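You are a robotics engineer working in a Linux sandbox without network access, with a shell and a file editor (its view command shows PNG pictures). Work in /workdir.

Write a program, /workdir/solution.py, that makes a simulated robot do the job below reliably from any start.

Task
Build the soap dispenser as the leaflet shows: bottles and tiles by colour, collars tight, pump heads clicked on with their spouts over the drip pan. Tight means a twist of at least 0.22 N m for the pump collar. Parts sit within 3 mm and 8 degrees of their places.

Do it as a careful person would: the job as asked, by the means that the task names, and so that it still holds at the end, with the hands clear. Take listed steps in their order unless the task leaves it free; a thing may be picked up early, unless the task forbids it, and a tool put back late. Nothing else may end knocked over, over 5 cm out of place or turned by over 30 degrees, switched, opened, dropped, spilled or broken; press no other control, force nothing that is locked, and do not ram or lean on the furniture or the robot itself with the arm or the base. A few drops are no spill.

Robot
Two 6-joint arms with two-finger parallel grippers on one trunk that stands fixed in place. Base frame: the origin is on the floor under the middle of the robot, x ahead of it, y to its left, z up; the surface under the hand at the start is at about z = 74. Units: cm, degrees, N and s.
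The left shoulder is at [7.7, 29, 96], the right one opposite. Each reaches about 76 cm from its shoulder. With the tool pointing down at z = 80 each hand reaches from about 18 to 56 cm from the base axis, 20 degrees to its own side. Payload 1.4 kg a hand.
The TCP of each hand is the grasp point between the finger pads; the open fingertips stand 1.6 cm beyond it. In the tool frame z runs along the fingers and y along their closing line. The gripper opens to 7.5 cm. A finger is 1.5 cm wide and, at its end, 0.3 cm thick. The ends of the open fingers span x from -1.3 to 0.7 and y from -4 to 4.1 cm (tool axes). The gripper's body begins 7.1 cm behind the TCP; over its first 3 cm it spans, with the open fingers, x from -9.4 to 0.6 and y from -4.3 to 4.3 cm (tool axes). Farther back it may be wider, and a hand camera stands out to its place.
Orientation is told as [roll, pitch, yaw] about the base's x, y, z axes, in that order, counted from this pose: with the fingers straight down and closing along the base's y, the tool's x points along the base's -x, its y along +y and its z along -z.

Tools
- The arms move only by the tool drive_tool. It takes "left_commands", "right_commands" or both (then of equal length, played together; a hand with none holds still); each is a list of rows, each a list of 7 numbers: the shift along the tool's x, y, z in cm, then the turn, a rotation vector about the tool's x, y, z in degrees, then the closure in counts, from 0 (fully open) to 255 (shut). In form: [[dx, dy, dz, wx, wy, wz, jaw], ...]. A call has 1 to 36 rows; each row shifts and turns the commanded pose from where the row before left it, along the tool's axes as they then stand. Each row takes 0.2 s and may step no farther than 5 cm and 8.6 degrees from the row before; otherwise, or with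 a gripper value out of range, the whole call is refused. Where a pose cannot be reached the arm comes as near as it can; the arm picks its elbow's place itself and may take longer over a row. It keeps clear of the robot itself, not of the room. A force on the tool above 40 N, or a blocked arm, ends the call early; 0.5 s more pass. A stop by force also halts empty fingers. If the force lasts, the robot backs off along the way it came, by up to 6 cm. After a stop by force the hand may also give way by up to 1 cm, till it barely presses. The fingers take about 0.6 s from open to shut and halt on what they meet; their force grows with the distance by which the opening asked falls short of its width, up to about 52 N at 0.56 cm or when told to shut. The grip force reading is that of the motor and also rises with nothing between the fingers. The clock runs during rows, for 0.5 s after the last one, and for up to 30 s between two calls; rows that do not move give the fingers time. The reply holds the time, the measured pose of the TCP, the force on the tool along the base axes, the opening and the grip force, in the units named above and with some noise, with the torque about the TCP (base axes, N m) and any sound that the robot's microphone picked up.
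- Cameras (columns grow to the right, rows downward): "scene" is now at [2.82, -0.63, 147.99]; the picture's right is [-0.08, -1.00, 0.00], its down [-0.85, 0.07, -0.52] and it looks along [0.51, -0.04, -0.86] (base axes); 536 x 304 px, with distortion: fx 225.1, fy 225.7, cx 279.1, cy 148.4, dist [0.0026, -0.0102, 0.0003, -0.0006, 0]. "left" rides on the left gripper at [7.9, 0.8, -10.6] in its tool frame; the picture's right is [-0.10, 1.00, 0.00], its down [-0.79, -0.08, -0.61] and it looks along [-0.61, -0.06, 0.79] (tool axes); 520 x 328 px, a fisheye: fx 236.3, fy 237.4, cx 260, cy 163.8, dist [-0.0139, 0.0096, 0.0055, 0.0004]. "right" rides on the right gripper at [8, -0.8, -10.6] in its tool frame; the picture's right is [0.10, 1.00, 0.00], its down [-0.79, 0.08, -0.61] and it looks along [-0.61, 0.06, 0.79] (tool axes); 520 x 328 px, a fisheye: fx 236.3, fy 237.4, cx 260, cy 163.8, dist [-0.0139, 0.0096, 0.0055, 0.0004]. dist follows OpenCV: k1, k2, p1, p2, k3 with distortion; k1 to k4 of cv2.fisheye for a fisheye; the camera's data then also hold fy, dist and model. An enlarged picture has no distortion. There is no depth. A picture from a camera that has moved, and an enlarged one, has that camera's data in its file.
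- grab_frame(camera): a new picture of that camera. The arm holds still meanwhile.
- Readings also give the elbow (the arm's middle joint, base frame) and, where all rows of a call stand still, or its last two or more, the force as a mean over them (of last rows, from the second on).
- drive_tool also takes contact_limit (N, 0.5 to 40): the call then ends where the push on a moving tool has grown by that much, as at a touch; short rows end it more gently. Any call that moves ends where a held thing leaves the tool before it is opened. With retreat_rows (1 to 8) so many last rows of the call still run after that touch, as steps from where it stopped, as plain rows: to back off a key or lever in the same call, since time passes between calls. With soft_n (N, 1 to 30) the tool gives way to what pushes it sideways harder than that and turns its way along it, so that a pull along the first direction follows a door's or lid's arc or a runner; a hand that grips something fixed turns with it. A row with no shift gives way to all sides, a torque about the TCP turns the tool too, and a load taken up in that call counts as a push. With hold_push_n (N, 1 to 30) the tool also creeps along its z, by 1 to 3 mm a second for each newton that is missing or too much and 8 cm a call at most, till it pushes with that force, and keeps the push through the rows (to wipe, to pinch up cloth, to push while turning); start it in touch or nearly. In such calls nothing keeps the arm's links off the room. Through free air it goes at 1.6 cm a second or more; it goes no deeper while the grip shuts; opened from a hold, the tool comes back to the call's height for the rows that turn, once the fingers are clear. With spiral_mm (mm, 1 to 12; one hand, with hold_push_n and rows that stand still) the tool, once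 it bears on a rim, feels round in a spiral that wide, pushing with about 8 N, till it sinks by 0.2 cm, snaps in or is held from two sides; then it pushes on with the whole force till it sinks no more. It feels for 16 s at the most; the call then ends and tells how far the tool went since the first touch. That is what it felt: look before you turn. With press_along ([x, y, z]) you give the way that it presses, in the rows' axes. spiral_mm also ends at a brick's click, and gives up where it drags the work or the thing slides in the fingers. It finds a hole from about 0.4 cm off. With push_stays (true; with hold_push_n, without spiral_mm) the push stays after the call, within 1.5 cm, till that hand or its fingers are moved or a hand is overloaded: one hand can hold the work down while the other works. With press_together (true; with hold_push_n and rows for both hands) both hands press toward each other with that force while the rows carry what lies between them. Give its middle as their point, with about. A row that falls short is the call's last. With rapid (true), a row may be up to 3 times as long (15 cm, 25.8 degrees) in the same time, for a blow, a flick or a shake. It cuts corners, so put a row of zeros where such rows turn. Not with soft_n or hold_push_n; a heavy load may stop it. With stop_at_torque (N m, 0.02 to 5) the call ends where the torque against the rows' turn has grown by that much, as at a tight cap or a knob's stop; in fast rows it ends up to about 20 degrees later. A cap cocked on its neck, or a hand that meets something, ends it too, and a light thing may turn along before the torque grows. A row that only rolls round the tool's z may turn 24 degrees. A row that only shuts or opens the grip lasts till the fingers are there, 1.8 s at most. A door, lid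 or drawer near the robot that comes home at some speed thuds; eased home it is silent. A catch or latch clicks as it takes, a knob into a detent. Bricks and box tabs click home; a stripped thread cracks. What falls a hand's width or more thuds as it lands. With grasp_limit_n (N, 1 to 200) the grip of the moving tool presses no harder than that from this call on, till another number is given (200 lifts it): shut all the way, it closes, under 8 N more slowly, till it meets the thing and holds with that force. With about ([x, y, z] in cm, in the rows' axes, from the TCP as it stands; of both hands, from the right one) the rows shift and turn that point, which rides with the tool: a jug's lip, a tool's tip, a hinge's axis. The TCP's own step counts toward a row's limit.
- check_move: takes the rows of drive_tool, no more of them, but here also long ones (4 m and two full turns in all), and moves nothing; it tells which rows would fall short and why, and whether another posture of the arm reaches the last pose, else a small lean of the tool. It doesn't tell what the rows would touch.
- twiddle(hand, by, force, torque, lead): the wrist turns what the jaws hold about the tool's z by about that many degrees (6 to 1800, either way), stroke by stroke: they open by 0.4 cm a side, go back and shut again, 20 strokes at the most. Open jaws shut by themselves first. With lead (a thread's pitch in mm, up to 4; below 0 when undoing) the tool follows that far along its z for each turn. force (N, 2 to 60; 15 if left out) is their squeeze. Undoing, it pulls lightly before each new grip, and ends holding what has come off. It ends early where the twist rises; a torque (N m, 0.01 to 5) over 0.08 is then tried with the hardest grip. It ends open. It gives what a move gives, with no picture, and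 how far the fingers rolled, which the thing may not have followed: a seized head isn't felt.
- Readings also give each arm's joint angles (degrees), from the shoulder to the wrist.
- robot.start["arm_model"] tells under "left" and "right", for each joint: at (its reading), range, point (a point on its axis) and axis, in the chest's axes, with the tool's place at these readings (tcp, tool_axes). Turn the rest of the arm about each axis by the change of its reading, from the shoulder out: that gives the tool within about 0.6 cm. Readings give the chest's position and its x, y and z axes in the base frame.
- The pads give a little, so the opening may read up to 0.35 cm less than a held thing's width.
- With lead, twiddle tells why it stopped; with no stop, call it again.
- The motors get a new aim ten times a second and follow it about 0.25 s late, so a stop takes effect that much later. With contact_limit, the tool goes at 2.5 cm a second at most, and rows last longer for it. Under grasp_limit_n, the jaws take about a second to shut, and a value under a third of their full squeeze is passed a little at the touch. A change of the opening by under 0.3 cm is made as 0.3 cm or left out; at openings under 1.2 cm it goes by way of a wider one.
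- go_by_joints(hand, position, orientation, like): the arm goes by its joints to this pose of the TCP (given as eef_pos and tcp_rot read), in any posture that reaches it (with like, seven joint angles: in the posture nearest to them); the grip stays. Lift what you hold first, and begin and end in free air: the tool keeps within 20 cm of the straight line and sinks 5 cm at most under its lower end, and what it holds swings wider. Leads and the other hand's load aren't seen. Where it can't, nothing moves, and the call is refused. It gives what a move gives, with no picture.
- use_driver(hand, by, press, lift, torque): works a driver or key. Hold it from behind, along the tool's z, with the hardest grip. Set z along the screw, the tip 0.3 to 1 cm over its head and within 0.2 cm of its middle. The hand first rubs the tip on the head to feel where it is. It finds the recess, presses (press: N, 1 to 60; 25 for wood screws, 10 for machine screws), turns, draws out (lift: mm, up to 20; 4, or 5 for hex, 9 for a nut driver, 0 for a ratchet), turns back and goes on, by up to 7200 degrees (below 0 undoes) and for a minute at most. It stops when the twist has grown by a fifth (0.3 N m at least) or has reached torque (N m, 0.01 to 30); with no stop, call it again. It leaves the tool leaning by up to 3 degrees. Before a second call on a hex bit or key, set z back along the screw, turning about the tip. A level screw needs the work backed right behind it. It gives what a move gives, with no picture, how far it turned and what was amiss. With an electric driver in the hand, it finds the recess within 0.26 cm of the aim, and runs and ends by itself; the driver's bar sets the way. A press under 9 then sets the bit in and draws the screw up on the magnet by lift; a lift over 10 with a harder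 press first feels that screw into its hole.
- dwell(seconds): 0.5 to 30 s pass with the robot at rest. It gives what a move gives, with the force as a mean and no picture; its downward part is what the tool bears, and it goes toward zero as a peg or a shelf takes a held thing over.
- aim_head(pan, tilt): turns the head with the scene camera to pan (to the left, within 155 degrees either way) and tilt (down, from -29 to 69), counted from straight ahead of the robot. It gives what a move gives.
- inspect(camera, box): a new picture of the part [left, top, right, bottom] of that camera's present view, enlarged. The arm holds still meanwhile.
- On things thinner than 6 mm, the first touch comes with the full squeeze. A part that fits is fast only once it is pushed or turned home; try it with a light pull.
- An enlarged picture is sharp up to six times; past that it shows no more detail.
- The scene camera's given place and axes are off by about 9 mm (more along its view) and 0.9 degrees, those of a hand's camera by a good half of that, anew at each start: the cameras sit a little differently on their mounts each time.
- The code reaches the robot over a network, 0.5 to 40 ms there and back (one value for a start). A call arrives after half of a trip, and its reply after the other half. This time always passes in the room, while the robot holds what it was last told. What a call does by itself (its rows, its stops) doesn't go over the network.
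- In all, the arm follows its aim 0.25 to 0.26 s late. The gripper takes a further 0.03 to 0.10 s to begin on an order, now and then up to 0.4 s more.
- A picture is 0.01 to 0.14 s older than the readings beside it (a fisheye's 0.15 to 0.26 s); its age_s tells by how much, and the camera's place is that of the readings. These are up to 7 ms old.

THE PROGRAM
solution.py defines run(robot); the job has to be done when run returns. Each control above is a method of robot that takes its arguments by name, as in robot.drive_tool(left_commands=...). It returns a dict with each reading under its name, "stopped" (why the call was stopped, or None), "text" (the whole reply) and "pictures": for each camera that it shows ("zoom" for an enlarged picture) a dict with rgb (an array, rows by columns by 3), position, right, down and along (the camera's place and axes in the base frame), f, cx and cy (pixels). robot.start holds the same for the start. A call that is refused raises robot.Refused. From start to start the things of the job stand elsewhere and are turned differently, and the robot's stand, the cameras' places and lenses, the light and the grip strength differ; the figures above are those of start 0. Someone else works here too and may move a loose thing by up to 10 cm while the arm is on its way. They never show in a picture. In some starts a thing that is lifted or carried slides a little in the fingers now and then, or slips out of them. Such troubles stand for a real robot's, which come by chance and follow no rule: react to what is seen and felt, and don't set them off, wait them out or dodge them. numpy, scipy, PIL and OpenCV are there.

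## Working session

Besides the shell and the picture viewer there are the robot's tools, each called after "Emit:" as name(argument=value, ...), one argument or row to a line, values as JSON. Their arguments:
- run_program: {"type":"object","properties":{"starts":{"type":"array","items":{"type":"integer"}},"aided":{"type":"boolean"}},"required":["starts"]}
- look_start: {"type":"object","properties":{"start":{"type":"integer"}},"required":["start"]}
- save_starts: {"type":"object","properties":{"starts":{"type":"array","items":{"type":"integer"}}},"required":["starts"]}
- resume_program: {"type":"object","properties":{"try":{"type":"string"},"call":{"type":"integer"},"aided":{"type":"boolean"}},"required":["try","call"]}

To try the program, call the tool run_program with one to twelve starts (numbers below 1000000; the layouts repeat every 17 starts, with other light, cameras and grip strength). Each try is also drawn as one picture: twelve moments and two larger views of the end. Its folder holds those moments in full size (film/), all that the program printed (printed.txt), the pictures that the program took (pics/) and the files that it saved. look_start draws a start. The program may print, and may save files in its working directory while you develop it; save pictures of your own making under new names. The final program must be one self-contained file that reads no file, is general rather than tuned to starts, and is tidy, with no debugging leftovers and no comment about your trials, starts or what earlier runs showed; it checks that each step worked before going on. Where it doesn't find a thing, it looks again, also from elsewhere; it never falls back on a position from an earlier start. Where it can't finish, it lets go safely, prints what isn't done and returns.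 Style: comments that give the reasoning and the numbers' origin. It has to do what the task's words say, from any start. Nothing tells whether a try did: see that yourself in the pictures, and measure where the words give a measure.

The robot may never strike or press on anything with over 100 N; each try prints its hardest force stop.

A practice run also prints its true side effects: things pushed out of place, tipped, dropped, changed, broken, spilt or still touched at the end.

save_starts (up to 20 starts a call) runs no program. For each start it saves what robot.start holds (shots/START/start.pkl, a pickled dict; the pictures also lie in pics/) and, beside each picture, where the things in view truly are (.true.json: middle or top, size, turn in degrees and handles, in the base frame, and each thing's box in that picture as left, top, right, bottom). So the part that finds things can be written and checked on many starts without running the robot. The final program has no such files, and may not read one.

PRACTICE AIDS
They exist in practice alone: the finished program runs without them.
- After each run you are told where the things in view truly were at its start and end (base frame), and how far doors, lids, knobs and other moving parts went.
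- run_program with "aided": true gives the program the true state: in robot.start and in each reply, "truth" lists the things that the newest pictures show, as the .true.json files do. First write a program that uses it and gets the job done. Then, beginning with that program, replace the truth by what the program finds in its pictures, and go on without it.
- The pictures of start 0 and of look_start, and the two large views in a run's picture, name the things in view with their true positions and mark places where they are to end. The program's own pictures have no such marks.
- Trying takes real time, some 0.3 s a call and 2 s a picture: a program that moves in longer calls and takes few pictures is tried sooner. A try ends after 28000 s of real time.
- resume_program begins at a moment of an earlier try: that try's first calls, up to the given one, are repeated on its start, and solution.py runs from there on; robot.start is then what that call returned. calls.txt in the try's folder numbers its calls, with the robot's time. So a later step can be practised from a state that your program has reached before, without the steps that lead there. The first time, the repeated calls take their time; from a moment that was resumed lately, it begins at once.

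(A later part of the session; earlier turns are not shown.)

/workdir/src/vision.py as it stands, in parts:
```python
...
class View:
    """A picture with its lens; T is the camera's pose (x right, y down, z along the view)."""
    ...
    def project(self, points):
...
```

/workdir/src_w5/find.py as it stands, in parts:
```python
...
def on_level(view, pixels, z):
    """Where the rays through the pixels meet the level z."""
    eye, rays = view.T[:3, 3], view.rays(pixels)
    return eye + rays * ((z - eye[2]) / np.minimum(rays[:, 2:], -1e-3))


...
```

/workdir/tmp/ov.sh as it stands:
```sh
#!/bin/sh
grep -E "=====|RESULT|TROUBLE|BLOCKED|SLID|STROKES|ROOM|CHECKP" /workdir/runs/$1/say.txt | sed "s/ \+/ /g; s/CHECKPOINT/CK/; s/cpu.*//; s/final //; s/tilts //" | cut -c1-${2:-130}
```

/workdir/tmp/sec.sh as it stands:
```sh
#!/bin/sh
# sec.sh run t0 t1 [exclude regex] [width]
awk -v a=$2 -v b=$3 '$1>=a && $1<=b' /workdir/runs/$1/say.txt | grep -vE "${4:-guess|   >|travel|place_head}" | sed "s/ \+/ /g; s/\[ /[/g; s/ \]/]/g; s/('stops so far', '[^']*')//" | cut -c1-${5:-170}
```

View /workdir/tmp/m.png

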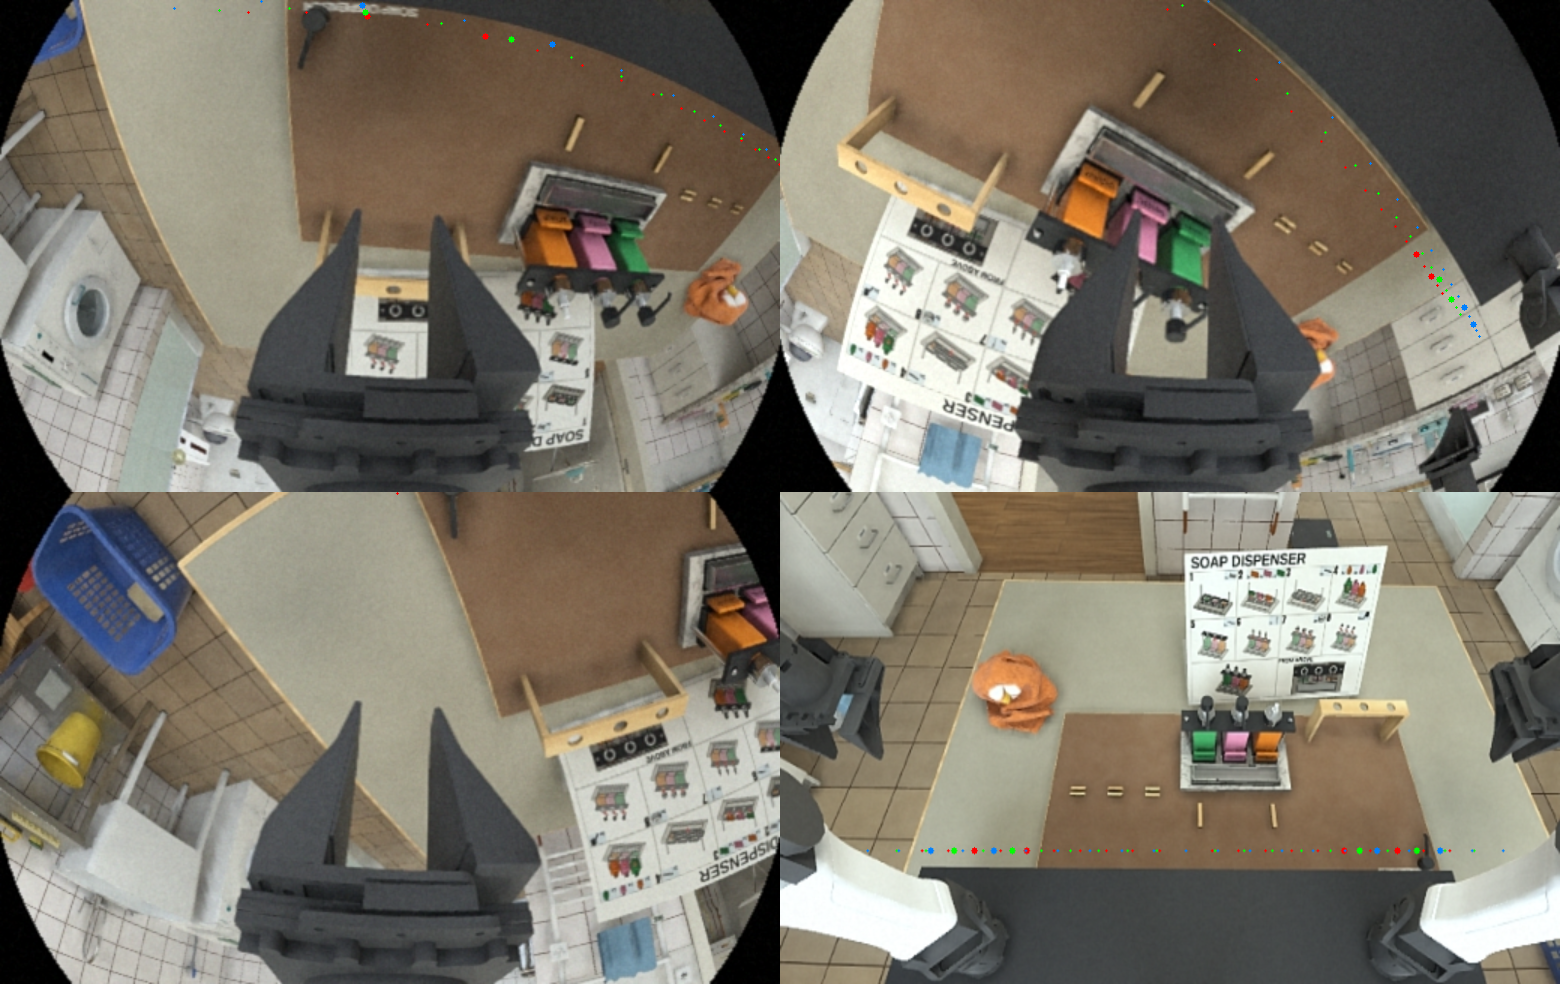

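```bash
cd /workdir && cat > tmp/t26.py <<'E'
exec(open('tmp/load.py').read())
def pics(run,cam): return sorted(glob.glob(f'runs/{run}/pics/*_{cam}.png'),key=lambda x:int(os.path.basename(x).split('_')[0]))
ims=[]
for run in ('021_start12','021_start10','021_start0','021_start8','021_start16','021_start1'):
    f=pics(run,'scene')[1]; m=json.load(open(f[:-3]+'json')); v=View(dict(m,rgb=cv2.imread(f)[...,::-1])); im=v.rgb.copy()
    for x,c in ((15,(255,0,0)),(17.5,(0,255,0)),(20,(0,128,255))):
        for y in range(-50,51,5):
            cv2.circle(im,tuple(np.rint(v.project(np.array([x,y,74.9]))).astype(int)),1,c,-1)
    ims.append(im[130:]); print(run,v.T[:3,3])
cv2.imwrite('tmp/m.png',cv2.resize(np.vstack([np.hstack(ims[k:k+2]) for k in (0,2,4)])[...,::-1],None,fx=1.5,fy=1.5))
run='021_start12'
for f,px in ((pics(run,'right')[-5],[(500/1.5,22/1.5),(700/1.5,85/1.5)]),(pics(run,'right')[-3],[((1300-780)/1.5,75/1.5),((1430-780)/1.5,222/1.5)]),(pics(run,'scene')[-1],[(268,(869-492)/1.618)])):
    m=json.load(open(f[:-3]+'json')); v=View(dict(m,rgb=cv2.imread(f)[...,::-1]))
    print([on_level(v,np.array(px),z)[:,0].round(1).tolist() for z in (70,74.9,80,85)])
E
python3 tmp/t26.py
```

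```text
021_start12 [  2.71  -0.   147.86]
021_start10 [  2.71  -0.   147.85]
021_start0 [  2.7   -0.01 147.85]
021_start8 [  2.7   -0.   147.84]
021_start16 [  2.72  -0.01 147.86]
021_start1 [  2.72   0.   147.87]
[[19.3, 16.8], [18.6, 16.5], [17.9, 16.1], [17.2, 15.7]]
[[16.7, 14.6], [16.6, 14.8], [16.6, 15.1], [16.6, 15.3]]
[[18.3], [17.3], [16.3], [15.3]]
```

View /workdir/tmp/m.png

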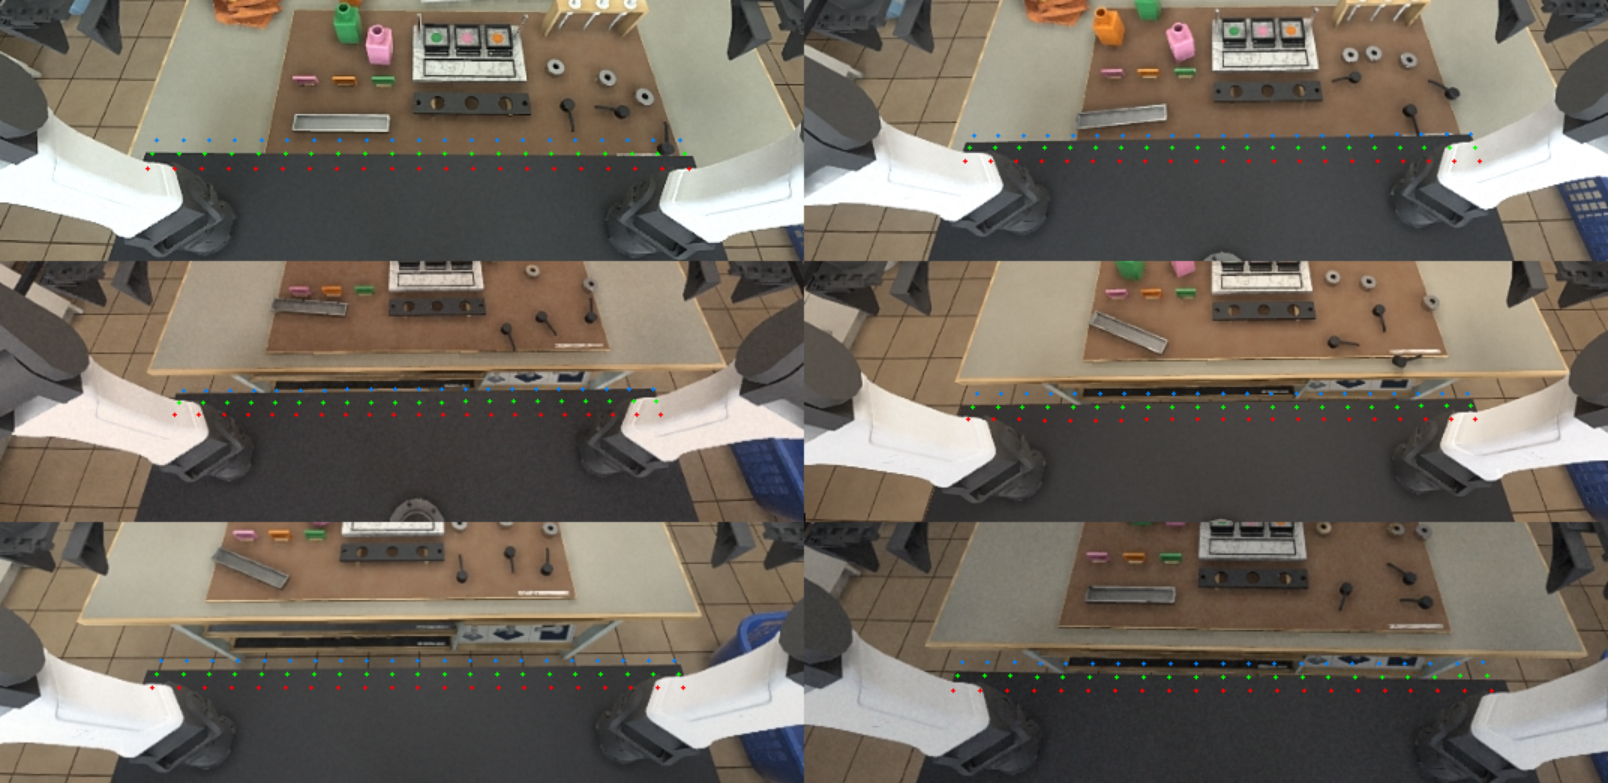

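```bash
cd /workdir && python3 - <<'E'
import re,numpy as np
for run in ('021_start3','021_start14','021_start12'):
    L=open(f'runs/{run}/say.txt').read().split('\n'); name=''
    for i,l in enumerate(L):
        if '=====' in l: name=' '.join(l.split()[2:4])
        if ' felt ' in l:
            mv=[x for x in L[:i] if '   >' in x][-2:]
            g=lambda x:[np.array(a.split(),float) for a in re.findall(r'\[([-\d\. e+]*)\]',x)]
            a,b=g(mv[0]),g(mv[1]); f=g(l)
            if 'stopped' in mv[1]: continue
            print(run[9:],name.ljust(13),'pre lag %5.2f F %5.1f | post lag %5.2f F %5.1f Fxy %s| felt %s seen %s'%(a[1][2],a[3][2],b[1][2],b[3][2],b[3][:2].round(),f[0][:3],f[1][:3]))
E
```

```text
3 green tile    pre lag  0.03 F   1.6 | post lag  0.27 F   3.8 Fxy [-2.  0.]| felt [ 0.01  0.13 -0.02] seen [-0.07  0.03 -0.19]
3 pink tile     pre lag  0.08 F   1.1 | post lag  0.31 F   5.1 Fxy [-2.  1.]| felt [ 0.04  0.01 -0.06] seen [ 0.   -0.02  0.03]
3 orange tile   pre lag  0.07 F   0.8 | post lag  0.31 F   2.9 Fxy [-5.  4.]| felt [0.06 0.02 0.03] seen [-0.04  0.05 -0.11]
3 drip pan      pre lag -0.01 F  -0.8 | post lag  0.24 F   1.8 Fxy [-6.  3.]| felt [0.02 0.07 0.01] seen [-0.    0.03  0.03]
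3 pink bottle   pre lag -0.20 F   0.3 | post lag  0.03 F   3.5 Fxy [ 4. -3.]| felt [-0.02 -0.01 -0.05] seen [-0.02  0.03  0.02]
3 orange bottle pre lag -0.23 F  -0.7 | post lag -0.05 F   0.8 Fxy [-0. -0.]| felt [-0.04  0.05 -0.05] seen [-0.06  0.03  0.05]
3 green pump    pre lag -0.09 F   0.9 | post lag  0.30 F   3.6 Fxy [-4. -3.]| felt [ 0.04 -0.07 -0.13] seen [ 0.08 -0.11  0.02]
3 pink pump     pre lag -0.15 F   2.1 | post lag  0.28 F   6.6 Fxy [3. 1.]| felt [0.1  0.08 0.07] seen [0.19 0.09 0.07]
3 orange pump   pre lag -0.14 F   2.3 | post lag  0.22 F   4.7 Fxy [-0.  0.]| felt [0.16 0.02 0.03] seen [ 0.25  0.   -0.05]
3 green collar  pre lag  0.09 F  -0.3 | post lag  0.30 F   5.0 Fxy [ 2. -1.]| felt [ 0.02  0.   -0.08] seen [ 0.02 -0.02 -0.01]
3 pink collar   pre lag -0.15 F   1.3 | post lag  0.96 F   8.1 Fxy [1. 1.]| felt [0.44 0.   0.85] seen [ 0.56 -0.1   0.93]
3 pink collar   pre lag -0.02 F   1.1 | post lag  0.22 F   4.0 Fxy [1. 1.]| felt [ 0.05 -0.08 -0.02] seen [ 0.04 -0.01  0.05]
3 orange collar pre lag -0.03 F   1.6 | post lag  0.28 F   4.7 Fxy [5. 3.]| felt [-0.03 -0.02  0.04] seen [ 0.03 -0.01 -0.01]
3 pink pump     pre lag  0.01 F   1.8 | post lag  0.26 F   5.0 Fxy [3. 1.]| felt [-0.01 -0.09 -0.03] seen [ 0.02 -0.14  0.03]
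3 orange pump   pre lag  0.06 F   1.7 | post lag  0.22 F   5.7 Fxy [-0.  1.]| felt [-0.02  0.06 -0.1 ] seen [-0.    0.07 -0.07]
14 green tile    pre lag -0.22 F   1.6 | post lag  0.07 F  12.6 Fxy [ 2. -1.]| felt [ 0.2  -0.05  0.04] seen [ 0.19 -0.03  0.14]
14 green tile    pre lag -0.11 F   1.8 | post lag  0.07 F   5.0 Fxy [-6.  3.]| felt [ 0.06 -0.06 -0.05] seen [ 0.11 -0.03 -0.21]
14 pink tile     pre lag  0.18 F   0.9 | post lag  0.39 F   5.5 Fxy [ 3. -3.]| felt [ 0.01  0.02 -0.06] seen [ 0.02 -0.03  0.01]
14 orange tile   pre lag -0.07 F  -0.1 | post lag  0.19 F   1.0 Fxy [ 1. -1.]| felt [ 0.09 -0.06  0.03] seen [ 0.05 -0.06  0.05]
14 drip pan      pre lag  0.10 F   0.0 | post lag  0.32 F   4.7 Fxy [ 4. -4.]| felt [ 0.02  0.01 -0.02] seen [-0.01  0.    0.03]
14 pink bottle   pre lag -0.10 F   0.1 | post lag  0.14 F   2.5 Fxy [-1.  0.]| felt [ 0.04  0.17 -0.01] seen [0.03 0.16 0.05]
14 pink bottle   pre lag -0.07 F   0.8 | post lag  0.16 F   1.7 Fxy [-4.  2.]| felt [-0.02  0.01 -0.01] seen [-0.03  0.    0.02]
14 orange bottle pre lag  0.00 F  -0.6 | post lag  0.48 F   1.2 Fxy [ 1. -0.]| felt [ 0.46 -0.24  0.21] seen [ 0.61 -0.15  0.24]
14 orange bottle pre lag  0.04 F  -0.1 | post lag  0.51 F   3.5 Fxy [-0. -1.]| felt [ 0.39 -0.13  0.24] seen [ 0.5  -0.13  0.36]
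14 orange bottle pre lag -0.10 F   1.5 | post lag  0.17 F   4.4 Fxy [-1. -0.]| felt [0.01 0.02 0.01] seen [0.04 0.13 0.05]
14 orange bottle pre lag -0.10 F   0.7 | post lag  0.10 F   1.4 Fxy [ 1. -1.]| felt [ 0.04  0.01 -0.07] seen [ 0.14 -0.07 -0.02]
14 green bottle  pre lag -0.08 F   1.6 | post lag  0.12 F   8.2 Fxy [-2.  2.]| felt [ 0.07 -0.01 -0.1 ] seen [ 0.04  0.06 -0.07]
14 green bottle  pre lag  0.04 F   1.8 | post lag  0.24 F   3.4 Fxy [-0. -0.]| felt [ 0.01  0.02 -0.03] seen [-0.03 -0.03  0.  ]
14 yoke right    pre lag  0.15 F   0.3 | post lag  0.32 F   1.2 Fxy [-1. -0.]| felt [ 0.02 -0.02 -0.13] seen [ 0.01  0.01 -0.08]
14 green pump    pre lag -0.21 F   2.8 | post lag  0.23 F   0.4 Fxy [-4. -3.]| felt [-0.03 -0.04  0.13] seen [ 0.06 -0.11  0.09]
14 pink pump     pre lag -0.02 F   2.9 | post lag  0.34 F   5.5 Fxy [3. 2.]| felt [0.11 0.12 0.05] seen [0.21 0.05 0.13]
14 orange pump   pre lag -0.20 F   2.7 | post lag  0.00 F   1.4 Fxy [2. 1.]| felt [ 0.02 -0.02  0.02] seen [ 0.09 -0.07 -0.05]
14 green collar  pre lag -0.02 F   1.5 | post lag  0.67 F   7.8 Fxy [ 2. -1.]| felt [ 0.26 -0.09  0.41] seen [ 0.23 -0.04  0.64]
14 green collar  pre lag  0.28 F   1.1 | post lag  0.48 F   6.7 Fxy [ 3. -1.]| felt [ 0.04 -0.06 -0.04] seen [0.03 0.03 0.05]
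14 pink collar   pre lag -0.09 F   1.7 | post lag  0.26 F   1.5 Fxy [-1. -0.]| felt [-0.04 -0.02  0.11] seen [-0.01 -0.01  0.08]
14 orange collar pre lag  0.04 F   1.5 | post lag  0.30 F   4.6 Fxy [3. 2.]| felt [ 0.01  0.04 -0.03] seen [ 0.08 -0.   -0.05]
14 pink pump     pre lag  0.05 F   1.5 | post lag  0.40 F   7.7 Fxy [-4.  0.]| felt [-0.08 -0.08  0.06] seen [-0.04 -0.06  0.14]
14 orange pump   pre lag  0.03 F   1.7 | post lag  0.18 F   3.3 Fxy [-0. -0.]| felt [ 0.07 -0.04 -0.11] seen [ 0.11 -0.05 -0.1 ]
12 green tile    pre lag  0.16 F   0.7 | post lag  0.36 F   5.0 Fxy [ 1. -1.]| felt [ 0.05 -0.01 -0.06] seen [ 0.03 -0.03  0.01]
12 pink tile     pre lag  0.20 F   1.1 | post lag  0.37 F   4.3 Fxy [-2.  3.]| felt [-0.05 -0.   -0.11] seen [ 0.04  0.04 -0.01]
12 orange tile   pre lag -0.01 F   1.6 | post lag  0.26 F   7.3 Fxy [1. 0.]| felt [-0.02 -0.01 -0.01] seen [0.01 0.01 0.06]
12 drip pan      pre lag  0.08 F   0.9 | post lag  0.46 F  11.7 Fxy [-2. -1.]| felt [-0.02 -0.03  0.05] seen [0.04 0.02 0.16]
12 green bottle  pre lag  0.09 F   1.1 | post lag  0.29 F   4.0 Fxy [ 2. -3.]| felt [-0.03  0.08 -0.07] seen [ 0.04 -0.02 -0.  ]
12 pink bottle   pre lag -0.00 F   0.7 | post lag  0.26 F   6.8 Fxy [-0.  0.]| felt [-0.03 -0.06  0.01] seen [-0.04 -0.06  0.06]
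12 orange bottle pre lag  0.11 F   1.1 | post lag  0.15 F   1.8 Fxy [-1.  0.]| felt [ 0.08  0.05 -0.21] seen [ 0.12 -0.32 -0.32]
12 orange bottle pre lag  0.10 F   0.9 | post lag  0.28 F   4.5 Fxy [-3.  4.]| felt [-0.01  0.06 -0.11] seen [0.04 0.06 0.03]
12 yoke right    pre lag  0.04 F   0.6 | post lag  0.21 F   3.8 Fxy [2. 1.]| felt [-0.03 -0.07 -0.11] seen [-0.02 -0.05 -0.04]
12 green pump    pre lag  0.01 F   2.0 | post lag  0.20 F   1.2 Fxy [1. 1.]| felt [-0.07 -0.06 -0.06] seen [-0.01 -0.04  0.09]
12 pink pump     pre lag -0.07 F   2.0 | post lag  0.21 F   8.5 Fxy [3. 2.]| felt [ 0.02 -0.05 -0.02] seen [ 0.1  -0.09  0.04]
12 orange pump   pre lag -0.11 F   1.9 | post lag  0.18 F   5.4 Fxy [-0. -0.]| felt [ 0.04 -0.03 -0.  ] seen [ 0.09 -0.08 -0.05]
12 green collar  pre lag -0.08 F   0.7 | post lag  0.27 F   6.9 Fxy [5. 3.]| felt [-0.01 -0.04  0.03] seen [-0.04  0.01  0.11]
12 pink collar   pre lag -0.02 F   1.5 | post lag  0.14 F   5.2 Fxy [3. 1.]| felt [ 0.04  0.05 -0.02] seen [ 0.05 -0.   -0.05]
12 orange collar pre lag  0.07 F   1.2 | post lag  0.31 F   8.3 Fxy [4. 1.]| felt [-0.05  0.13 -0.01] seen [-0.05  0.16  0.17]
```

```bash
cd /workdir && tmp/ov.sh 021_start0 140 | grep -n -A6 "collar" | head -24; t=$(grep -E "BLOCKED" runs/021_start0/say.txt | tail -30 | awk '{print $1}' | tr '\n' ' '); echo $t; grep -h "stroke" runs/021_start3/say.txt | sed 's/  */ /g' | head -24
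```

```text
13:187 ROOM collar [ 52.73 -19.74 74.9 ] inf [11, 11, 11, 11, 11, 11, 11, 11, 11, 11, None, 11, 11, 11, 11, 11, 11, 11, 11, 12, 14, 12, None, 1
14:252 RESULT collar True [-0.16 0.04 -0.04 0.03 -0.07 -0.05] 
15-252 CK 198 green bottle 
16-252 ===== green bottle left True 35.02 35.0 cost 5.64 [52.86 1.68 76.45] 
17-282 RESULT green bottle True [-0.02 -0. 0.03 -0.03 -0.06 -0.01] 
18-282 CK 225 pink bottle 
19-282 ===== pink bottle left True 35.18 35.0 cost 5.59 [52.93 -4.92 76.45] 
20-314 RESULT pink bottle True [-0.03 -0.04 0.02 -0.03 -0.17 0.48] 
--
39:504 CK 463 green collar 
40:504 ===== green collar right True 35.0 35.0 cost 6.38 [52.86 1.68 86.25] 
41:535 RESULT collar True [-0.05 -0.05 0.1 0.31 -0.16 -0.01] 
42-535 STROKES 7.74 left 42.0 -30.0 (-60, 60) 
43:685 RESULT collar True [-0.01 0.03 -0.02 0.65 -0.68 0.01] 1093.48 
44:685 CK 553 pink collar 
45:685 ===== pink collar right True 28.07 28.0 cost 5.83 [52.93 -4.92 86.25] 
46:722 RESULT collar True [-0. 0.01 0.05 -0.25 -0.66 -0.01] 
47-722 STROKES 6.34 right 35.0 30.0 (-60, 60) 
48:860 RESULT collar True [-0.03 -0.01 -0.02 0.05 -0.2 -0.01] 1090.23 
49:860 CK 648 orange collar 
50:860 ===== orange collar right True 17.94 20.0 cost 5.08 [ 53.01 -11.52 86.25] 
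51-889 BLOCKED 0 
52-893 SLID [ 0.05 -0.01 -0.08 0.05 -1.03 -0.55] 
53-898 BLOCKED 1 
380 412 889 898 912 925 979 995 1041 1052 1066 1082 1101 1254 1266 1274 1281 1298 1382 1394 1407 1419 1438
473 stroke 109.98 0.62 True [-0.03 0. 0.05] False 
485 stroke 219.55 0.54 True [ 0.01 -0.02 0.04] False 
497 stroke 329.5 0.47 True [ 0.01 -0.06 0.08] False 
509 stroke 439.27 0.39 True [-0.04 -0.03 0.04] False 
521 stroke 549.12 0.31 True [0.05 0.01 0.05] False 
532 stroke 658.91 0.24 True [-0.01 -0.02 0.04] False 
543 stroke 768.54 0.16 True [-0.09 0.05 0.04] False 
555 stroke 877.82 0.08 True [0.06 0.06 0.01] False 
567 stroke 987.3 0.01 True [ 0.06 -0.03 0.08] False 
579 stroke 1096.56 0.0 True [0.06 0.06 0.09] False 
599 stroke 1105.29 0.0 False [-0.11 0.05 0.03] True 
667 stroke 79.35 0.64 True [-0.05 0. 0.07] False 
676 stroke 158.56 0.59 True [ 0. -0.03 0.04] False 
685 stroke 237.84 0.53 True [-0.04 -0.02 0.05] False 
695 stroke 317.12 0.48 True [-0.07 -0.04 0.06] False 
705 stroke 396.3 0.42 True [-0.01 -0.01 0.07] False 
715 stroke 475.45 0.37 True [0.01 0.02 0.04] False 
726 stroke 554.59 0.31 True [-0.08 0.04 0.05] False 
735 stroke 633.51 0.26 True [-0.1 0.13 0.05] False 
746 stroke 712.52 0.21 True [-0.06 0.01 0.08] False 
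756 stroke 791.4 0.15 True [-0.1 0.03 0.04] False 
766 stroke 870.32 0.1 True [-0.06 0.02 0.05] False 
776 stroke 949.13 0.04 True [-0.03 0.04 0.11] False 
785 stroke 1028.01 0.0 True [-0.14 0.11 0.05] False 
```

```bash
cd /workdir && tmp/sec.sh 021_start0 880 900 'guess|travel|place_head|locate|fit ' 230; tmp/sec.sh 021_start3 579 600 'guess|travel|place_head|locate|fit ' 200
```

```text
880 > r 6 [52.82 -11.59 92.62] lag [-0.06 -0.07 0.06] [0.09 0.13 -0.09] F [1.85 1.13 0.3] M [0.02 -0.07 0.] w 3.21 28.9 
880 align [-0.02 -0.11 0.03 0.05 0.11 -0.09] 
882 > r 6 [52.78 -11.61 92.5] lag [-0.08 -0.1 -0.02] [-0.24 0.17 -0.18] F [6.94 2.83 1.29] M [-0.01 0.06 -0.05] w 3.21 28.7 
882 align [-0.12 -0.1 -0.01 -0.25 0.26 -0.15] 
884 > r 6 [52.74 -11.5 92.53] lag [-0.13 0.02 0.] [0.09 0.26 -0.13] F [1.14 0.87 -0.54] M [0. 0.03 -0.04] w 3.21 29.4 
884 align [-0.15 0.04 0.02 0.11 0.22 -0.13] 
886 > r 6 [52.82 -11.43 92.59] lag [-0.05 0.09 0.03] [0.11 0.2 -0.23] F [4.43 2.23 1.41] M [-0.03 0.01 0.] w 3.21 28.6 
886 align [-0.06 0.06 0.03 0.1 0.25 -0.27] 
886 TRUTH [('pump collar', [52.4, -11.6, 91.6], 105.0, 1), ('pump collar', [52.5, -5.0, 86.6], -163.0, 0)] 
889 > r 15 [52.99 -11.58 89.25] lag [0.11 -0.03 1.19] [0.16 -0.17 0.07] F [3.1 2. 2.5] M [-0.01 0.1 -0.02] w 3.21 29.1 {'contact_limit': 12} stopped in row 12 (right hand): the force on the tool changed by as much as was asked; th
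889 felt [0.11 -0.06 0.93 0.05 -0.12 -0.02] seen [0.14 -0.17 0.97 0.28 -0.11 0.05] 
889 BLOCKED 0 
889 TRUTH [('pump collar', [52.6, -11.8, 88.3], 106.0, 0), ('pump collar', [52.5, -5.0, 86.6], -163.0, 0)] 
891 > r 6 [52.98 -11.57 92.94] lag [0.01 0.02 -0.21] [-0.07 -0.08 -0.03] F [-6.03 -2.24 -2.09] M [-0.03 -0.02 -0.01] w 3.21 29.4 
893 > r 6 [52.74 -11.61 92.18] lag [-0.14 -0.08 -0.33] [-0.03 0.17 -0.29] F [6.57 3.33 1.24] M [-0.02 0.01 -0.04] w 3.21 28.9 
893 SLID [0.05 -0.01 -0.08 0.05 -1.03 -0.55] 
893 align [-0.19 -0.14 -0.39 -0.13 -0.02 0.3] 
895 > r 6 [52.71 -11.55 92.22] lag [-0.18 -0.04 -0.28] [-0.21 0.06 -0.26] F [4.25 2.41 1.3] M [-0.03 0.01 -0.05] w 3.21 29.6 
895 align [-0.16 -0.04 -0.26 -0.14 0.02 -0.16] 
897 > r 6 [52.93 -11.53 92.3] lag [0.01 -0.03 -0.19] [-0.14 0.57 -0.3] F [-3.62 -1.31 -0.3] M [0.03 -0.02 0.01] w 3.21 29.5 
897 align [-0.06 -0.05 -0.23 -0.21 0.65 -0.29] 
897 TRUTH [('pump collar', [52.5, -11.7, 91.4], 105.0, 1), ('pump collar', [52.5, -5.0, 86.6], -163.0, 0)] 
898 > r 14 [52.8 -11.58 91.87] lag [-0.08 -0.04 3.64] [-0.22 0.6 -0.33] F [2.2 1.2 -1.4] M [0.01 -0.02 -0.03] w 3.21 29.4 {'contact_limit': 12} stopped in row 2 (right hand): the force on the tool changed by as much as was asked; 
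898 felt [-0.13 -0.08 3.57 -0.28 0.78 -0.32] seen [-0.12 -0.08 3.5 -0.27 0.82 -0.24] 
898 BLOCKED 1 
898 TRUTH [('pump collar', [52.4, -11.7, 90.9], 105.0, 1), ('pump collar', [52.5, -5.0, 86.6], -163.0, 0)] 
900 > r 4 [52.84 -11.54 93.38] lag [0.04 0.04 0.25] [0.13 -0.35 0.03] F [-6.84 -2.58 -2.1] M [-0.01 -0.03 -0.02] w 3.21 29.5 
579 > l 18 [56.85 5.8 87.54] lag [-0.09 -0.41 0.28] [-0.5 -0. 0.69] F [-9.33 2.03 0.09] M [0.06 0.06 0.09] w 3.2 50.0 {'stop_at_torque': 0.15} 
579 stroke 1096.56 0.0 True [0.06 0.06 0.09] False 
580 > l 2 [56.89 5.84 87.37] lag [-0.06 -0.36 0.07] [-0.43 -0.35 0.25] F [0.88 -0.6 0.24] M [0.02 -0.01 0.03] w 4.2 0.0 
584 > l 16 [56.62 5.18 87.67] lag [0.02 -0.34 0.16] [-0.36 -0.48 -0.27] F [-9.5 7.9 -0.7] M [-0.06 0. -0.09] w 4.2 0.1 
585 > l 2 [56.64 5.18 87.69] lag [0.05 -0.3 0.18] [-0.36 -0.48 -0.27] F [1.04 -0.4 1.87] M [-0.05 0.12 -0.03] w 3.25 49.9 {'grasp_limit_n': 200} 
586 > l 18 [56.54 5.26 87.72] lag [-0.09 -1.21 0.14] [-3.35 4.53 101.14] F [-6.8 6.4 -2.1] M [-0.09 -0.1 -0.21] w 3.24 49.6 {'stop_at_torque': 0.15} stopped in row 3 (left hand): the torque grew by th
587 > l 2 [56.54 5.26 87.73] lag [0.01 -0.02 0.02] [0. 0. 0.] F [-5.15 4.22 -1.35] M [-0.1 -0.04 -0.07] w 3.24 50.2 {'grasp_limit_n': 200} 
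588 > l 4 [56.7 5.58 87.74] lag [0.15 -0.02 0.12] [-0.13 -0.64 1.03] F [4.31 -4.58 1.5] M [-0.05 -0.01 0.09] w 3.24 49.5 
590 > l 4 [56.68 5.6 87.73] lag [0.14 -0.01 0.11] [-0.44 -0.37 1.53] F [4.42 -4.27 1.7] M [-0.04 0.03 0.19] w 3.24 50.0 
591 > l 4 [56.68 5.66 87.72] lag [0.14 0.03 0.1] [-0.7 -0.38 1.77] F [-2.5 -0.76 -0.47] M [-0.04 -0.03 0.24] w 3.24 49.7 
592 > l 4 [56.66 5.7 87.71] lag [0.12 0.05 0.1] [-0.8 -0.43 1.93] F [-0.77 -1.77 0.42] M [0.01 0.03 0.28] w 3.24 49.5 
594 > l 4 [56.61 5.7 87.69] lag [0.08 0.03 0.07] [-0.86 -0.35 2.06] F [-2.74 -0.23 -0.18] M [-0.01 0. 0.34] w 3.24 49.4 
595 > l 4 [56.61 5.75 87.7] lag [0.09 0.06 0.08] [-0.93 -0.28 2.29] F [4.12 -4.61 1.95] M [0.02 0.17 0.37] w 3.24 49.2 
596 > l 4 [56.6 5.75 87.72] lag [0.07 0.04 0.1] [-0.98 -0.3 2.62] F [4.56 -4.66 1.44] M [0.04 0.12 0.41] w 3.24 49.1 
598 > l 4 [56.6 5.77 87.69] lag [0.08 0.03 0.07] [-0.99 -0.21 2.91] F [2.52 -3.9 1.82] M [-0.03 0.17 0.53] w 3.24 49.5 
599 > l 3 [56.57 5.66 87.7] lag [0.03 -0.06 0.09] [-0.62 -0.21 0.52] F [-2.2 1.51 -0.57] M [-0.11 0.05 0.03] w 3.24 49.6 
599 stroke 1105.29 0.0 False [-0.11 0.05 0.03] True 
600 > l 2 [56.55 5.65 87.66] lag [0.02 -0. 0.01] [-0.64 -0.11 0.52] F [-0.57 0.41 0.02] M [-0.08 0.01 0.] w 4.24 0.0 
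```

```bash
cd /workdir && tmp/sec.sh 021_start0 910 945 'guess|travel|place_head|locate|fit |align' 210 | cut -c1-210 | head -40
```

```text
910 > r 6 [52.89 -11.57 92.57] lag [0. -0.05 0.06] [0.17 -0.3 0.31] F [-0.98 -0.07 -0.42] M [0. -0.06 0.] w 3.21 29.3 
910 TRUTH [('pump collar', [52.5, -11.7, 91.6], 105.0, 1), ('pump collar', [52.5, -5.0, 86.6], -163.0, 0)] 
912 > r 15 [52.82 -11.6 91.74] lag [-0.08 -0.09 3.78] [0.09 -0.17 0.28] F [0.9 0.8 -1.] M [-0.02 -0.02 -0.02] w 3.21 29.9 {'contact_limit': 12} stopped in row 4 (right hand): the force on the tool changed by as
912 felt [-0.08 -0.09 3.45 0.06 -0.09 0.31] seen [-0.09 -0.11 3.4 0.08 0.01 0.36] 
912 BLOCKED 2 
912 TRUTH [('pump collar', [52.4, -11.7, 90.7], 105.0, 1), ('pump collar', [52.5, -5.0, 86.6], -163.0, 0)] 
913 > r 4 [52.84 -11.6 93.38] lag [0.04 -0.03 0.24] [-0. -0.27 0.01] F [-6.17 -2.59 -1.77] M [0.02 -0.02 -0.02] w 3.21 29.3 
915 > r 6 [52.87 -11.57 92.5] lag [-0.03 -0.06 -0.04] [-0.02 0.28 -0.23] F [1.23 0.94 0.07] M [-0.01 0.01 -0.01] w 3.19 28.7 
915 SLID [0.12 -0. 0.09 -0.07 -1.28 -0.37] 
917 > r 6 [52.89 -11.54 92.71] lag [-0.1 -0.06 0.05] [-0.23 0.05 -0.13] F [8.82 3.73 2.01] M [-0.04 0.01 -0.05] w 3.19 28.9 
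919 > r 6 [53.07 -11.4 92.72] lag [0.08 0.11 0.05] [0.1 -0.06 -0.06] F [2.48 1.37 0.05] M [-0.03 0.02 -0.01] w 3.19 29.4 
921 > r 6 [53. -11.43 92.62] lag [-0. 0.11 -0.01] [0.03 -0.13 -0.06] F [6.81 3.09 1.32] M [-0.05 0. -0.05] w 3.19 28.7 
923 > r 6 [53.08 -11.45 92.84] lag [0.09 0.06 0.21] [-0.01 -0.29 -0.03] F [-3.24 -1.07 -1.32] M [-0.01 -0.05 -0.01] w 3.19 28.8 
923 TRUTH [('pump collar', [52.6, -11.6, 91.8], 104.0, 1), ('pump collar', [52.5, -5.0, 86.6], -163.0, 0)] 
925 > r 15 [53.04 -11.45 92.76] lag [-0.02 0.1 4.8] [-0.11 -0.22 -0.06] F [-2.1 -1.1 -1.3] M [0.03 -0.01 -0.01] w 3.19 28.7 {'contact_limit': 12} stopped in row 2 (right hand): the force on the tool changed by 
925 felt [0.04 0.06 4.35 -0.04 -0.21 -0.09] seen [0.04 0.04 4.35 -0.01 -0.19 -0.05] 
925 BLOCKED 3 
925 TRUTH [('pump collar', [52.6, -11.6, 91.7], 104.0, 1), ('pump collar', [52.5, -5.0, 86.6], -163.0, 0)] 
926 > r 3 [52.96 -11.41 93.3] lag [-0.06 0.04 0.07] [0.02 -0.06 0.1] F [-5.58 -2.35 -1.61] M [0.01 0. -0.02] w 3.19 29.2 
926 TROUBLE orange collar it does not go in 
927 > l 3 [26.47 46.68 101.16] lag [-0.58 -0.22 0.13] [0.17 -0.01 0.77] F [0.07 0.15 0.47] M [0.01 0. -0.01] w 4.18 0.1 
932 > r 21 [44.63 -42.89 80.35] lag [-0.01 -0.1 0.12] [-0.03 0.25 -0.28] F [0.4 -0.21 1.49] M [-0.01 0.06 -0.01] w 3.19 28.4 
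934 > r 6 [44.48 -43.02 78.52] lag [-0.07 -0.22 0.] [0.03 0.3 0.02] F [0.15 0.32 1.54] M [-0.04 0.05 -0.05] w 3.19 29.0 
936 > r 6 [44.52 -42.88 78.55] lag [-0.04 -0.1 0.04] [0.02 0.33 0.06] F [-0.27 0.25 1.5] M [-0.01 0.02 -0.02] w 3.19 28.4 
938 > r 6 [44.42 -42.85 78.46] lag [-0.11 -0.09 -0.05] [-0.03 0.47 -0.09] F [-3.44 1.89 0.74] M [-0.03 0.04 -0.05] w 3.19 28.7 
940 > r 6 [44.48 -42.78 78.44] lag [-0.1 -0.01 -0.11] [-0.14 0.46 -0.06] F [-3.62 1.63 1.29] M [0.01 0.01 -0.03] w 3.19 28.8 
942 > r 6 [44.41 -42.81 78.39] lag [-0.16 -0.03 -0.17] [-0.18 0.06 -0.11] F [-1.92 1.17 1.08] M [-0.03 0.06 -0.03] w 3.19 28.5 
942 TRUTH [('pump collar', [43.4, -43.0, 77.2], 179.0, 1), ('pump collar', [52.5, -5.0, 86.6], -163.0, 0)] 
944 > r 7 [44.49 -42.9 77.11] lag [-0.07 -0.13 0.04] [-0.18 0.04 -0.11] F [-1.35 1.09 3.56] M [-0.06 0.02 -0.02] w 3.19 28.9 
944 felt [-0.09 -0.12 -0.04 -0.12 0.07 -0.09] seen [-0.06 -0.07 -0.04 -0.09 0.06 -0.01] 
```

```bash
cd /workdir && tmp/sec.sh 021_start0 975 1085 'guess|travel|place_head|locate|fit |align|   >' 200 | head -24; grep -E "felt" runs/021_start0/say.txt | tail -12 | sed 's/  */ /g' | cut -c1-120; tmp/sec.sh 021_start0 1060 1070 'guess|travel|place_head|locate|fit |align' 220
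```

```text
975 TRUTH [('pump collar', [52.5, -11.8, 91.2], -165.0, 0), ('pump collar', [52.5, -5.0, 86.6], -163.0, 0)] 
979 felt [-0.2 -0.13 0.14 0.07 0.06 0.03] seen [-0.22 -0.15 0.3 0.25 -1.05 0.07] 
979 BLOCKED 0 
979 TRUTH [('pump collar', [52.6, -11.7, 87.3], -165.0, 1), ('pump collar', [52.5, -5.0, 86.6], -163.0, 0)] 
983 SLID [-0.07 -0.01 0.37 -0.12 0.17 0.87] 
992 TRUTH [('pump collar', [52.4, -11.9, 91.2], -164.0, 1), ('pump collar', [52.4, -5.0, 89.4], -163.0, 10)] 
995 felt [-0.21 -0.18 1.43 -0.23 0.05 0.05] seen [-0.18 -0.22 1.47 -0.26 0.02 -0.03] 
995 BLOCKED 1 
995 TRUTH [('pump collar', [52.4, -11.9, 88.7], -164.0, 1), ('pump collar', [52.3, -5.5, 88.0], -162.0, 1)] 
1002 TRUTH [('pump collar', [52.6, -11.7, 91.2], -164.0, 1), ('pump collar', [52.6, -4.8, 89.4], -160.0, 10)] 
1006 felt [0.1 0.11 0.19 0.23 -0.16 -0.03] seen [0.1 0.01 0.23 0.27 0.3 -0.03] 
1009 RESULT collar True [0.39 0.06 0.32 -0.2 3.67 0.71] 
1009 TRUTH [('pump collar', [53.2, -11.6, 87.5], -165.0, 4), ('pump insert', [53.0, -11.6, 83.9], -89.0, 4)] 
1009 TROUBLE orange collar it does not sit right 
1012 CHECKPOINT 833 orange collar cpu 253.15 
1012 ===== orange collar right final True tilts 24.32 28.0 cost 4.07 [53.01 -11.52 86.25] 
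1015 pick miss [0.05 0.05 3.84] 0.62 
1018 pick miss [0.13 0.18 0.12] 0.47 
1020 pick miss [0.08 0.12 0.09] 0.17 
1038 TRUTH [('pump collar', [52.6, -11.7, 91.6], 180.0, 1), ('pump collar', [54.2, -5.1, 89.5], -164.0, 12)] 
1041 felt [-0.06 -0.12 1.49 -0.15 0.01 -0.22] seen [-0.04 -0.11 1.49 -0.02 0.03 -0.19] 
1041 BLOCKED 0 
1041 TRUTH [('pump collar', [52.6, -11.9, 88.8], 180.0, 1), ('pump collar', [53.9, -5.8, 88.0], -163.0, 0)] 
1049 TRUTH [('pump collar', [52.8, -11.7, 91.5], 180.0, 1), ('pump collar', [54.5, -5.0, 89.4], -177.0, 13)] 
1254 felt [ 0.9 -0.31 1.19 -1.61 -2.79 0.79] seen [ 0.86 -0.31 1.22 -1.67 -2.75 0.79] 
1266 felt [-0. 0.06 3.11 -0.15 -0.02 0.22] seen [ 0.01 0.06 3.11 -0.17 -0.02 0.23] 
1274 felt [-0.05 -0.05 2.81 0.16 0. -0.05] seen [-0.03 -0.05 2.81 0.14 0.02 -0.05] 
1281 felt [ 0.76 -0.32 1.14 -1.03 -2.3 0.34] seen [ 0.8 -0.33 1.15 -1.07 -2.33 0.34] 
1298 felt [-0.19 -0.05 0.3 -0.99 0.98 -0.26] seen [-0.03 0.11 0.37 -1.06 0.94 0.08] 
1348 felt [ 0.17 -0.12 -0.25 -0.07 0.19 -0.11] seen [ 0.16 -0.12 -0.23 -0.07 0.15 -0.05] 
1382 felt [ 0.5 -0.08 0.68 -0.32 -1.65 0.44] seen [ 0.5 -0.08 0.73 -0.3 -1.54 0.44] 
1394 felt [ 0.51 -0.06 0.48 -0.68 -1.76 0.74] seen [ 0.5 -0.05 0.48 -0.7 -1.72 0.7 ] 
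1407 felt [ 0.39 -0.06 0.45 -0.38 -0.69 0.05] seen [ 0.35 -0.04 0.45 -0.43 -0.68 -0.05] 
1419 felt [ 0.56 -0.13 0.44 -0.51 -1.28 0.06] seen [ 0.53 -0.12 0.44 -0.55 -1.23 -0. ] 
1438 felt [-0.1 -0.05 0.25 -0.76 0.07 0.01] seen [ 0.06 0.05 0.3 -0.81 0.04 0.24] 
1472 felt [-0.04 0.08 -0.27 0.01 -0.12 0.17] seen [ 0. 0.04 -0.32 -0.09 -0.25 0.09] 
1061 > r 6 [52.56 -11.4 92.43] lag [-0.15 0.05 -0.22] [-0.12 0.55 -0.23] F [5.11 2.74 0.13] M [0. 0.06 0.01] w 3.21 30.9 
1063 > r 6 [52.67 -11.48 92.48] lag [-0.04 -0.04 -0.17] [-0.19 0.31 -0.23] F [0.85 1. -0.51] M [-0.02 0.09 -0.05] w 3.21 31.3 
1063 TRUTH [('pump collar', [52.6, -11.8, 91.2], 180.0, 1), ('pump collar', [54.6, -5.2, 89.2], -180.0, 12)] 
1066 > r 14 [52.83 -11.42 89.99] lag [0.14 0.02 1.72] [0.14 -0.62 -0.2] F [-5.1 -2.8 0.5] M [-0.01 0. -0.01] w 3.21 31.0 {'contact_limit': 12} stopped in row 10 (right hand): the force on the tool changed by as much as w
1066 felt [0.13 0.01 1.58 0.14 -0.57 -0.18] seen [0.14 0.02 1.59 0.2 -0.72 -0.18] 
1066 BLOCKED 2 
1066 TRUTH [('pump collar', [52.8, -11.7, 88.9], 180.0, 1), ('pump collar', [56.9, -6.2, 87.9], 172.0, 13)] 
1068 > r 6 [52.91 -11.39 93.04] lag [0.07 0.07 -0.19] [-0.13 0.23 0.11] F [-2.34 -1.16 -2.06] M [-0.07 0.01 -0.01] w 3.21 31.2 
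1070 > r 6 [52.97 -11.36 92.56] lag [0.26 0.07 -0.08] [0.43 -0.21 -0.01] F [6.47 4.01 1.65] M [-0.02 0.02 -0.04] w 3.21 30.8 
1070 SLID [-0.09 0. 0.11 0.3 1.18 0.21] 
```

```bash
cd /workdir && grep -h " click " runs/021_start3/say.txt runs/021_start14/say.txt runs/021_start12/say.txt | tr '\n' ';' | sed 's/ click//g'; echo; cat tmp/t23.py; tmp/sec.sh 021_start14 500 516 'guess|travel|place_head|locate|fit |align' 200
```

```text
1020 9.86 0.31 False ;1022 10.02 0.25 False ;1023 13.23 0.16 False ;1024 11.9 -0.12 True ;1107 9.1 0.47 False ;1108 12.35 0.36 False ;1109 13.57 0.26 False ;1110 13.13 0.07 False ;1111 13.48 -0.13 True ;1180 8.16 0.45 False ;1181 11.31 0.34 False ;1182 13.99 0.25 False ;1184 11.45 -0.03 True ;1364 9.51 0.31 False ;1365 7.27 0.07 True ;1459 10.79 0.43 False ;1460 10.14 0.35 False ;1462 14.72 0.24 False ;1463 15.52 -0.17 True ;1539 9.08 0.28 False ;1540 10.73 0.18 False ;1541 10.68 -0.03 False ;1542 12.77 -0.24 True ;995 8.86 0.24 False ;997 8.53 0.0 True ;1055 10.98 0.2 False ;1056 10.58 -0.0 True ;
# planner offline on the truth of a start
exec(open('tmp/load.py').read())
import time
def setup(s):
    rb=FakeRobot(s); job=Job(rb); tr=rb.truth
    fs=glob.glob(f'runs/01[56]_start{s}/data.pkl')
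    if fs:
        d=pickle.load(open(fs[0],'rb')); tt={}
        for r in d['head']+[d['whole']]+[h[3] for h in d['hand']]:
            for t in r['truth']+tr: tt[(t['name'],round(t['centre'][0]),round(t['centre'][1]))]=t
        tr=list(tt.values())
    Y=[t for t in tr if 'yoke' in t['name']][0]['centre']
    K=job.kit=pose((Y[0]+14.5,Y[1],74.9)); job.order=COLOURS; job.scenery=kit_bodies(K,COLOURS)+[(RACK,K@pose((3,-26,0)))]
    job.clutter+=[(TILE_STAND,K@pose((-10,y,0))) for y in (17.4,25.2,33)]+[(LEAFLET,K@pose((14,0,-0.9)))]
    def put(kind,c,T):
        for p in job.parts:
            if p.kind is kind and p.colour==c and p.T is None: p.T=T; return
    for t in tr:
        n=t['name']; c=n.split()[0]; x,y,z=t['centre']; R=rot([0,0,t['yaw']+90]); T=pose((x,y,t['foot_top_z'][0]),R)
        if 'bottle' in n:
            if t['tilt']>45: T=pose((x,y,z))@spin(t['yaw']+LY)@pose(R=rot([0,90,0]))@pose((0,0,-5.3))
            put(BOTTLES,c,T)
        elif 'tile' in n: put(TILES,c,T)
        elif 'yoke' in n: put(YOKES,None,pose((x,y,75.8),R))
        elif 'pan' in n: put(PANS,None,T)
        elif 'insert' in n: put(INSERTS,None,pose((x,y,74.9+RACK_TOP)))
        elif 'collar' in n: put(COLLARS,None,T)
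        elif 'head' in n: put(HEADS,None,T@pose((2.1,0,0)))
    job.find_kit=lambda:None; job.take_bearings=lambda h:None; job.search_by_hand=lambda d:None
    def nosearch(d): pass
    job.search=nosearch
    job.prepare(); return job
LY=float(os.environ.get('LY',0))
if __name__=='__main__':
  for s in map(int,sys.argv[1:]):
    job=setup(s); out=[]; t0=time.time()
    def pick(part,plan): out.append(f'ROOM {part.name} {part.T[:3,3]} {plan.cost:.0f} tilt {tilt_of(part.T@plan.grasp):.0f}'); part.T=plan.goal
    job.pick=pick; job.put=lambda plan:None; job.make_room(); out.append(f'{time.time()-t0:.0f}s')
    for seat in sorted(job.seats,key=lambda s:(['tile','drip pan','bottle','yoke','pump insert','collar','pump head'].index(s.kind.name),any(s.suits(p) and p.colour and p.T is not None and lean_of(p.T)>8 for p in job.parts))):
        if os.environ.get('ONLY') and os.environ['ONLY'] not in seat.name: continue
        txt=seat.kind.name.split()[-1][:3]
        try:
            for k in range(4):
                t=time.time(); part,plan=job.choose(seat)
                txt+=f' {plan.hand.name[0]}{tilt_of(part.T@plan.grasp):.0f}/{tilt_of(plan.goal@plan.grasp):.0f}:{plan.cost:.0f}'+(f'({time.time()-t:.0f}s)' if time.time()-t>3 else '')
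                part.T=plan.goal
                if plan.final: part.built=True; seat.part=part; break
            if seat.kind is COLLARS:
                h,T,a,b=job.strokes(seat); txt+=f' [{h.name[0]}{tilt_of(T):.0f} {b-a}]'; part.T=up(-0.7)@part.T
        except Trouble as e: txt+=' !!'+str(e)[:8]
        out.append(txt)
    print(s,flush=True,end=' '); print(round(time.time()-t0),' | '.join(out))
501 > l 6 [53.84 -6.82 88.22] lag [-0.04 0.09 -0.09] [0.4 0.28 0.05] F [1.34 -0.98 -0.06] M [0.02 0.06 -0.01] w 2.35 28.9 
503 > l 6 [53.75 -6.82 88.1] lag [-0.11 0.08 -0.16] [0.32 0.18 0.28] F [6.67 -5.8 0.44] M [0. 0.03 0.] w 2.35 29.0 
505 > l 6 [53.9 -6.94 88.35] lag [0.04 -0.06 0.07] [-0.05 0.15 -0.09] F [-2.47 1.82 0.21] M [0.04 0.01 -0.01] w 2.35 29.0 
505 TRUTH [('orange refill bottle', [52.6, -6.6, 83.8], 179.0, 1), ('pink refill bottle', [52.6, 0.0, 81.8], -90.0, 0)] 
506 > l 9 [53.87 -6.9 87.76] lag [-0.04 -0.05 1.68] [0.1 0.16 -0.08] F [2.3 -0.6 -1.1] M [-0.02 -0.03 -0.02] w 2.35 29.5 {'contact_limit': 12} stopped in row 3 (left hand): the force on the tool chang
506 felt [-0.06 0.05 1.31 0.25 0.32 -0.35] seen [-0.01 0.02 1.26 -0.03 0.13 -0.58] 
506 BLOCKED 0 
506 TRUTH [('orange refill bottle', [52.5, -6.5, 83.1], 179.0, 1), ('pink refill bottle', [52.6, 0.0, 81.8], -90.0, 0)] 
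508 > l 4 [53.86 -6.9 88.92] lag [0. -0. 0.09] [-0.14 -0.11 -0.06] F [-3.23 2.69 -2.24] M [-0.01 -0.02 0.02] w 2.35 28.4 
510 > l 6 [53.85 -6.69 88.34] lag [0.01 0.19 0.08] [-0.11 0.11 0.06] F [6.72 -6.43 0.69] M [0.01 0. 0.05] w 2.35 28.9 
512 > l 6 [53.83 -6.76 88.42] lag [-0.03 0.14 0.16] [0.16 0.05 -0.01] F [5.05 -4.56 0.79] M [0.02 0.03 0.04] w 2.35 28.8 
514 > l 6 [53.86 -6.83 88.47] lag [-0.01 0.07 0.21] [-0.12 -0.08 0.23] F [-1.22 0.66 -0.08] M [0.01 0.01 0.03] w 2.35 29.3 
514 TRUTH [('orange refill bottle', [52.6, -6.5, 83.9], 179.0, 0), ('pink refill bottle', [52.6, 0.0, 81.8], -90.0, 0)] 
515 > l 9 [53.89 -6.74 88.28] lag [0.03 0.13 2.33] [-0.15 -0.13 0.33] F [0.3 -0.2 -1.6] M [0. -0.02 0.] w 2.35 29.2 {'contact_limit': 12} stopped in row 2 (left hand): the force on the tool changed by
515 felt [0.04 0.15 1.83 -0.06 -0.11 0.37] seen [0.05 0.15 1.76 -0.09 -0.05 0.43] 
515 BLOCKED 1 
515 TRUTH [('orange refill bottle', [52.6, -6.4, 83.6], 179.0, 0), ('pink refill bottle', [52.6, 0.0, 81.8], -90.0, 0)] 
516 > l 3 [53.97 -6.69 88.8] lag [0.09 0.04 -0.02] [-0.13 -0.12 -0.05] F [-3.76 2.75 -1.92] M [0. -0.03 0.06] w 2.35 29.2 
```

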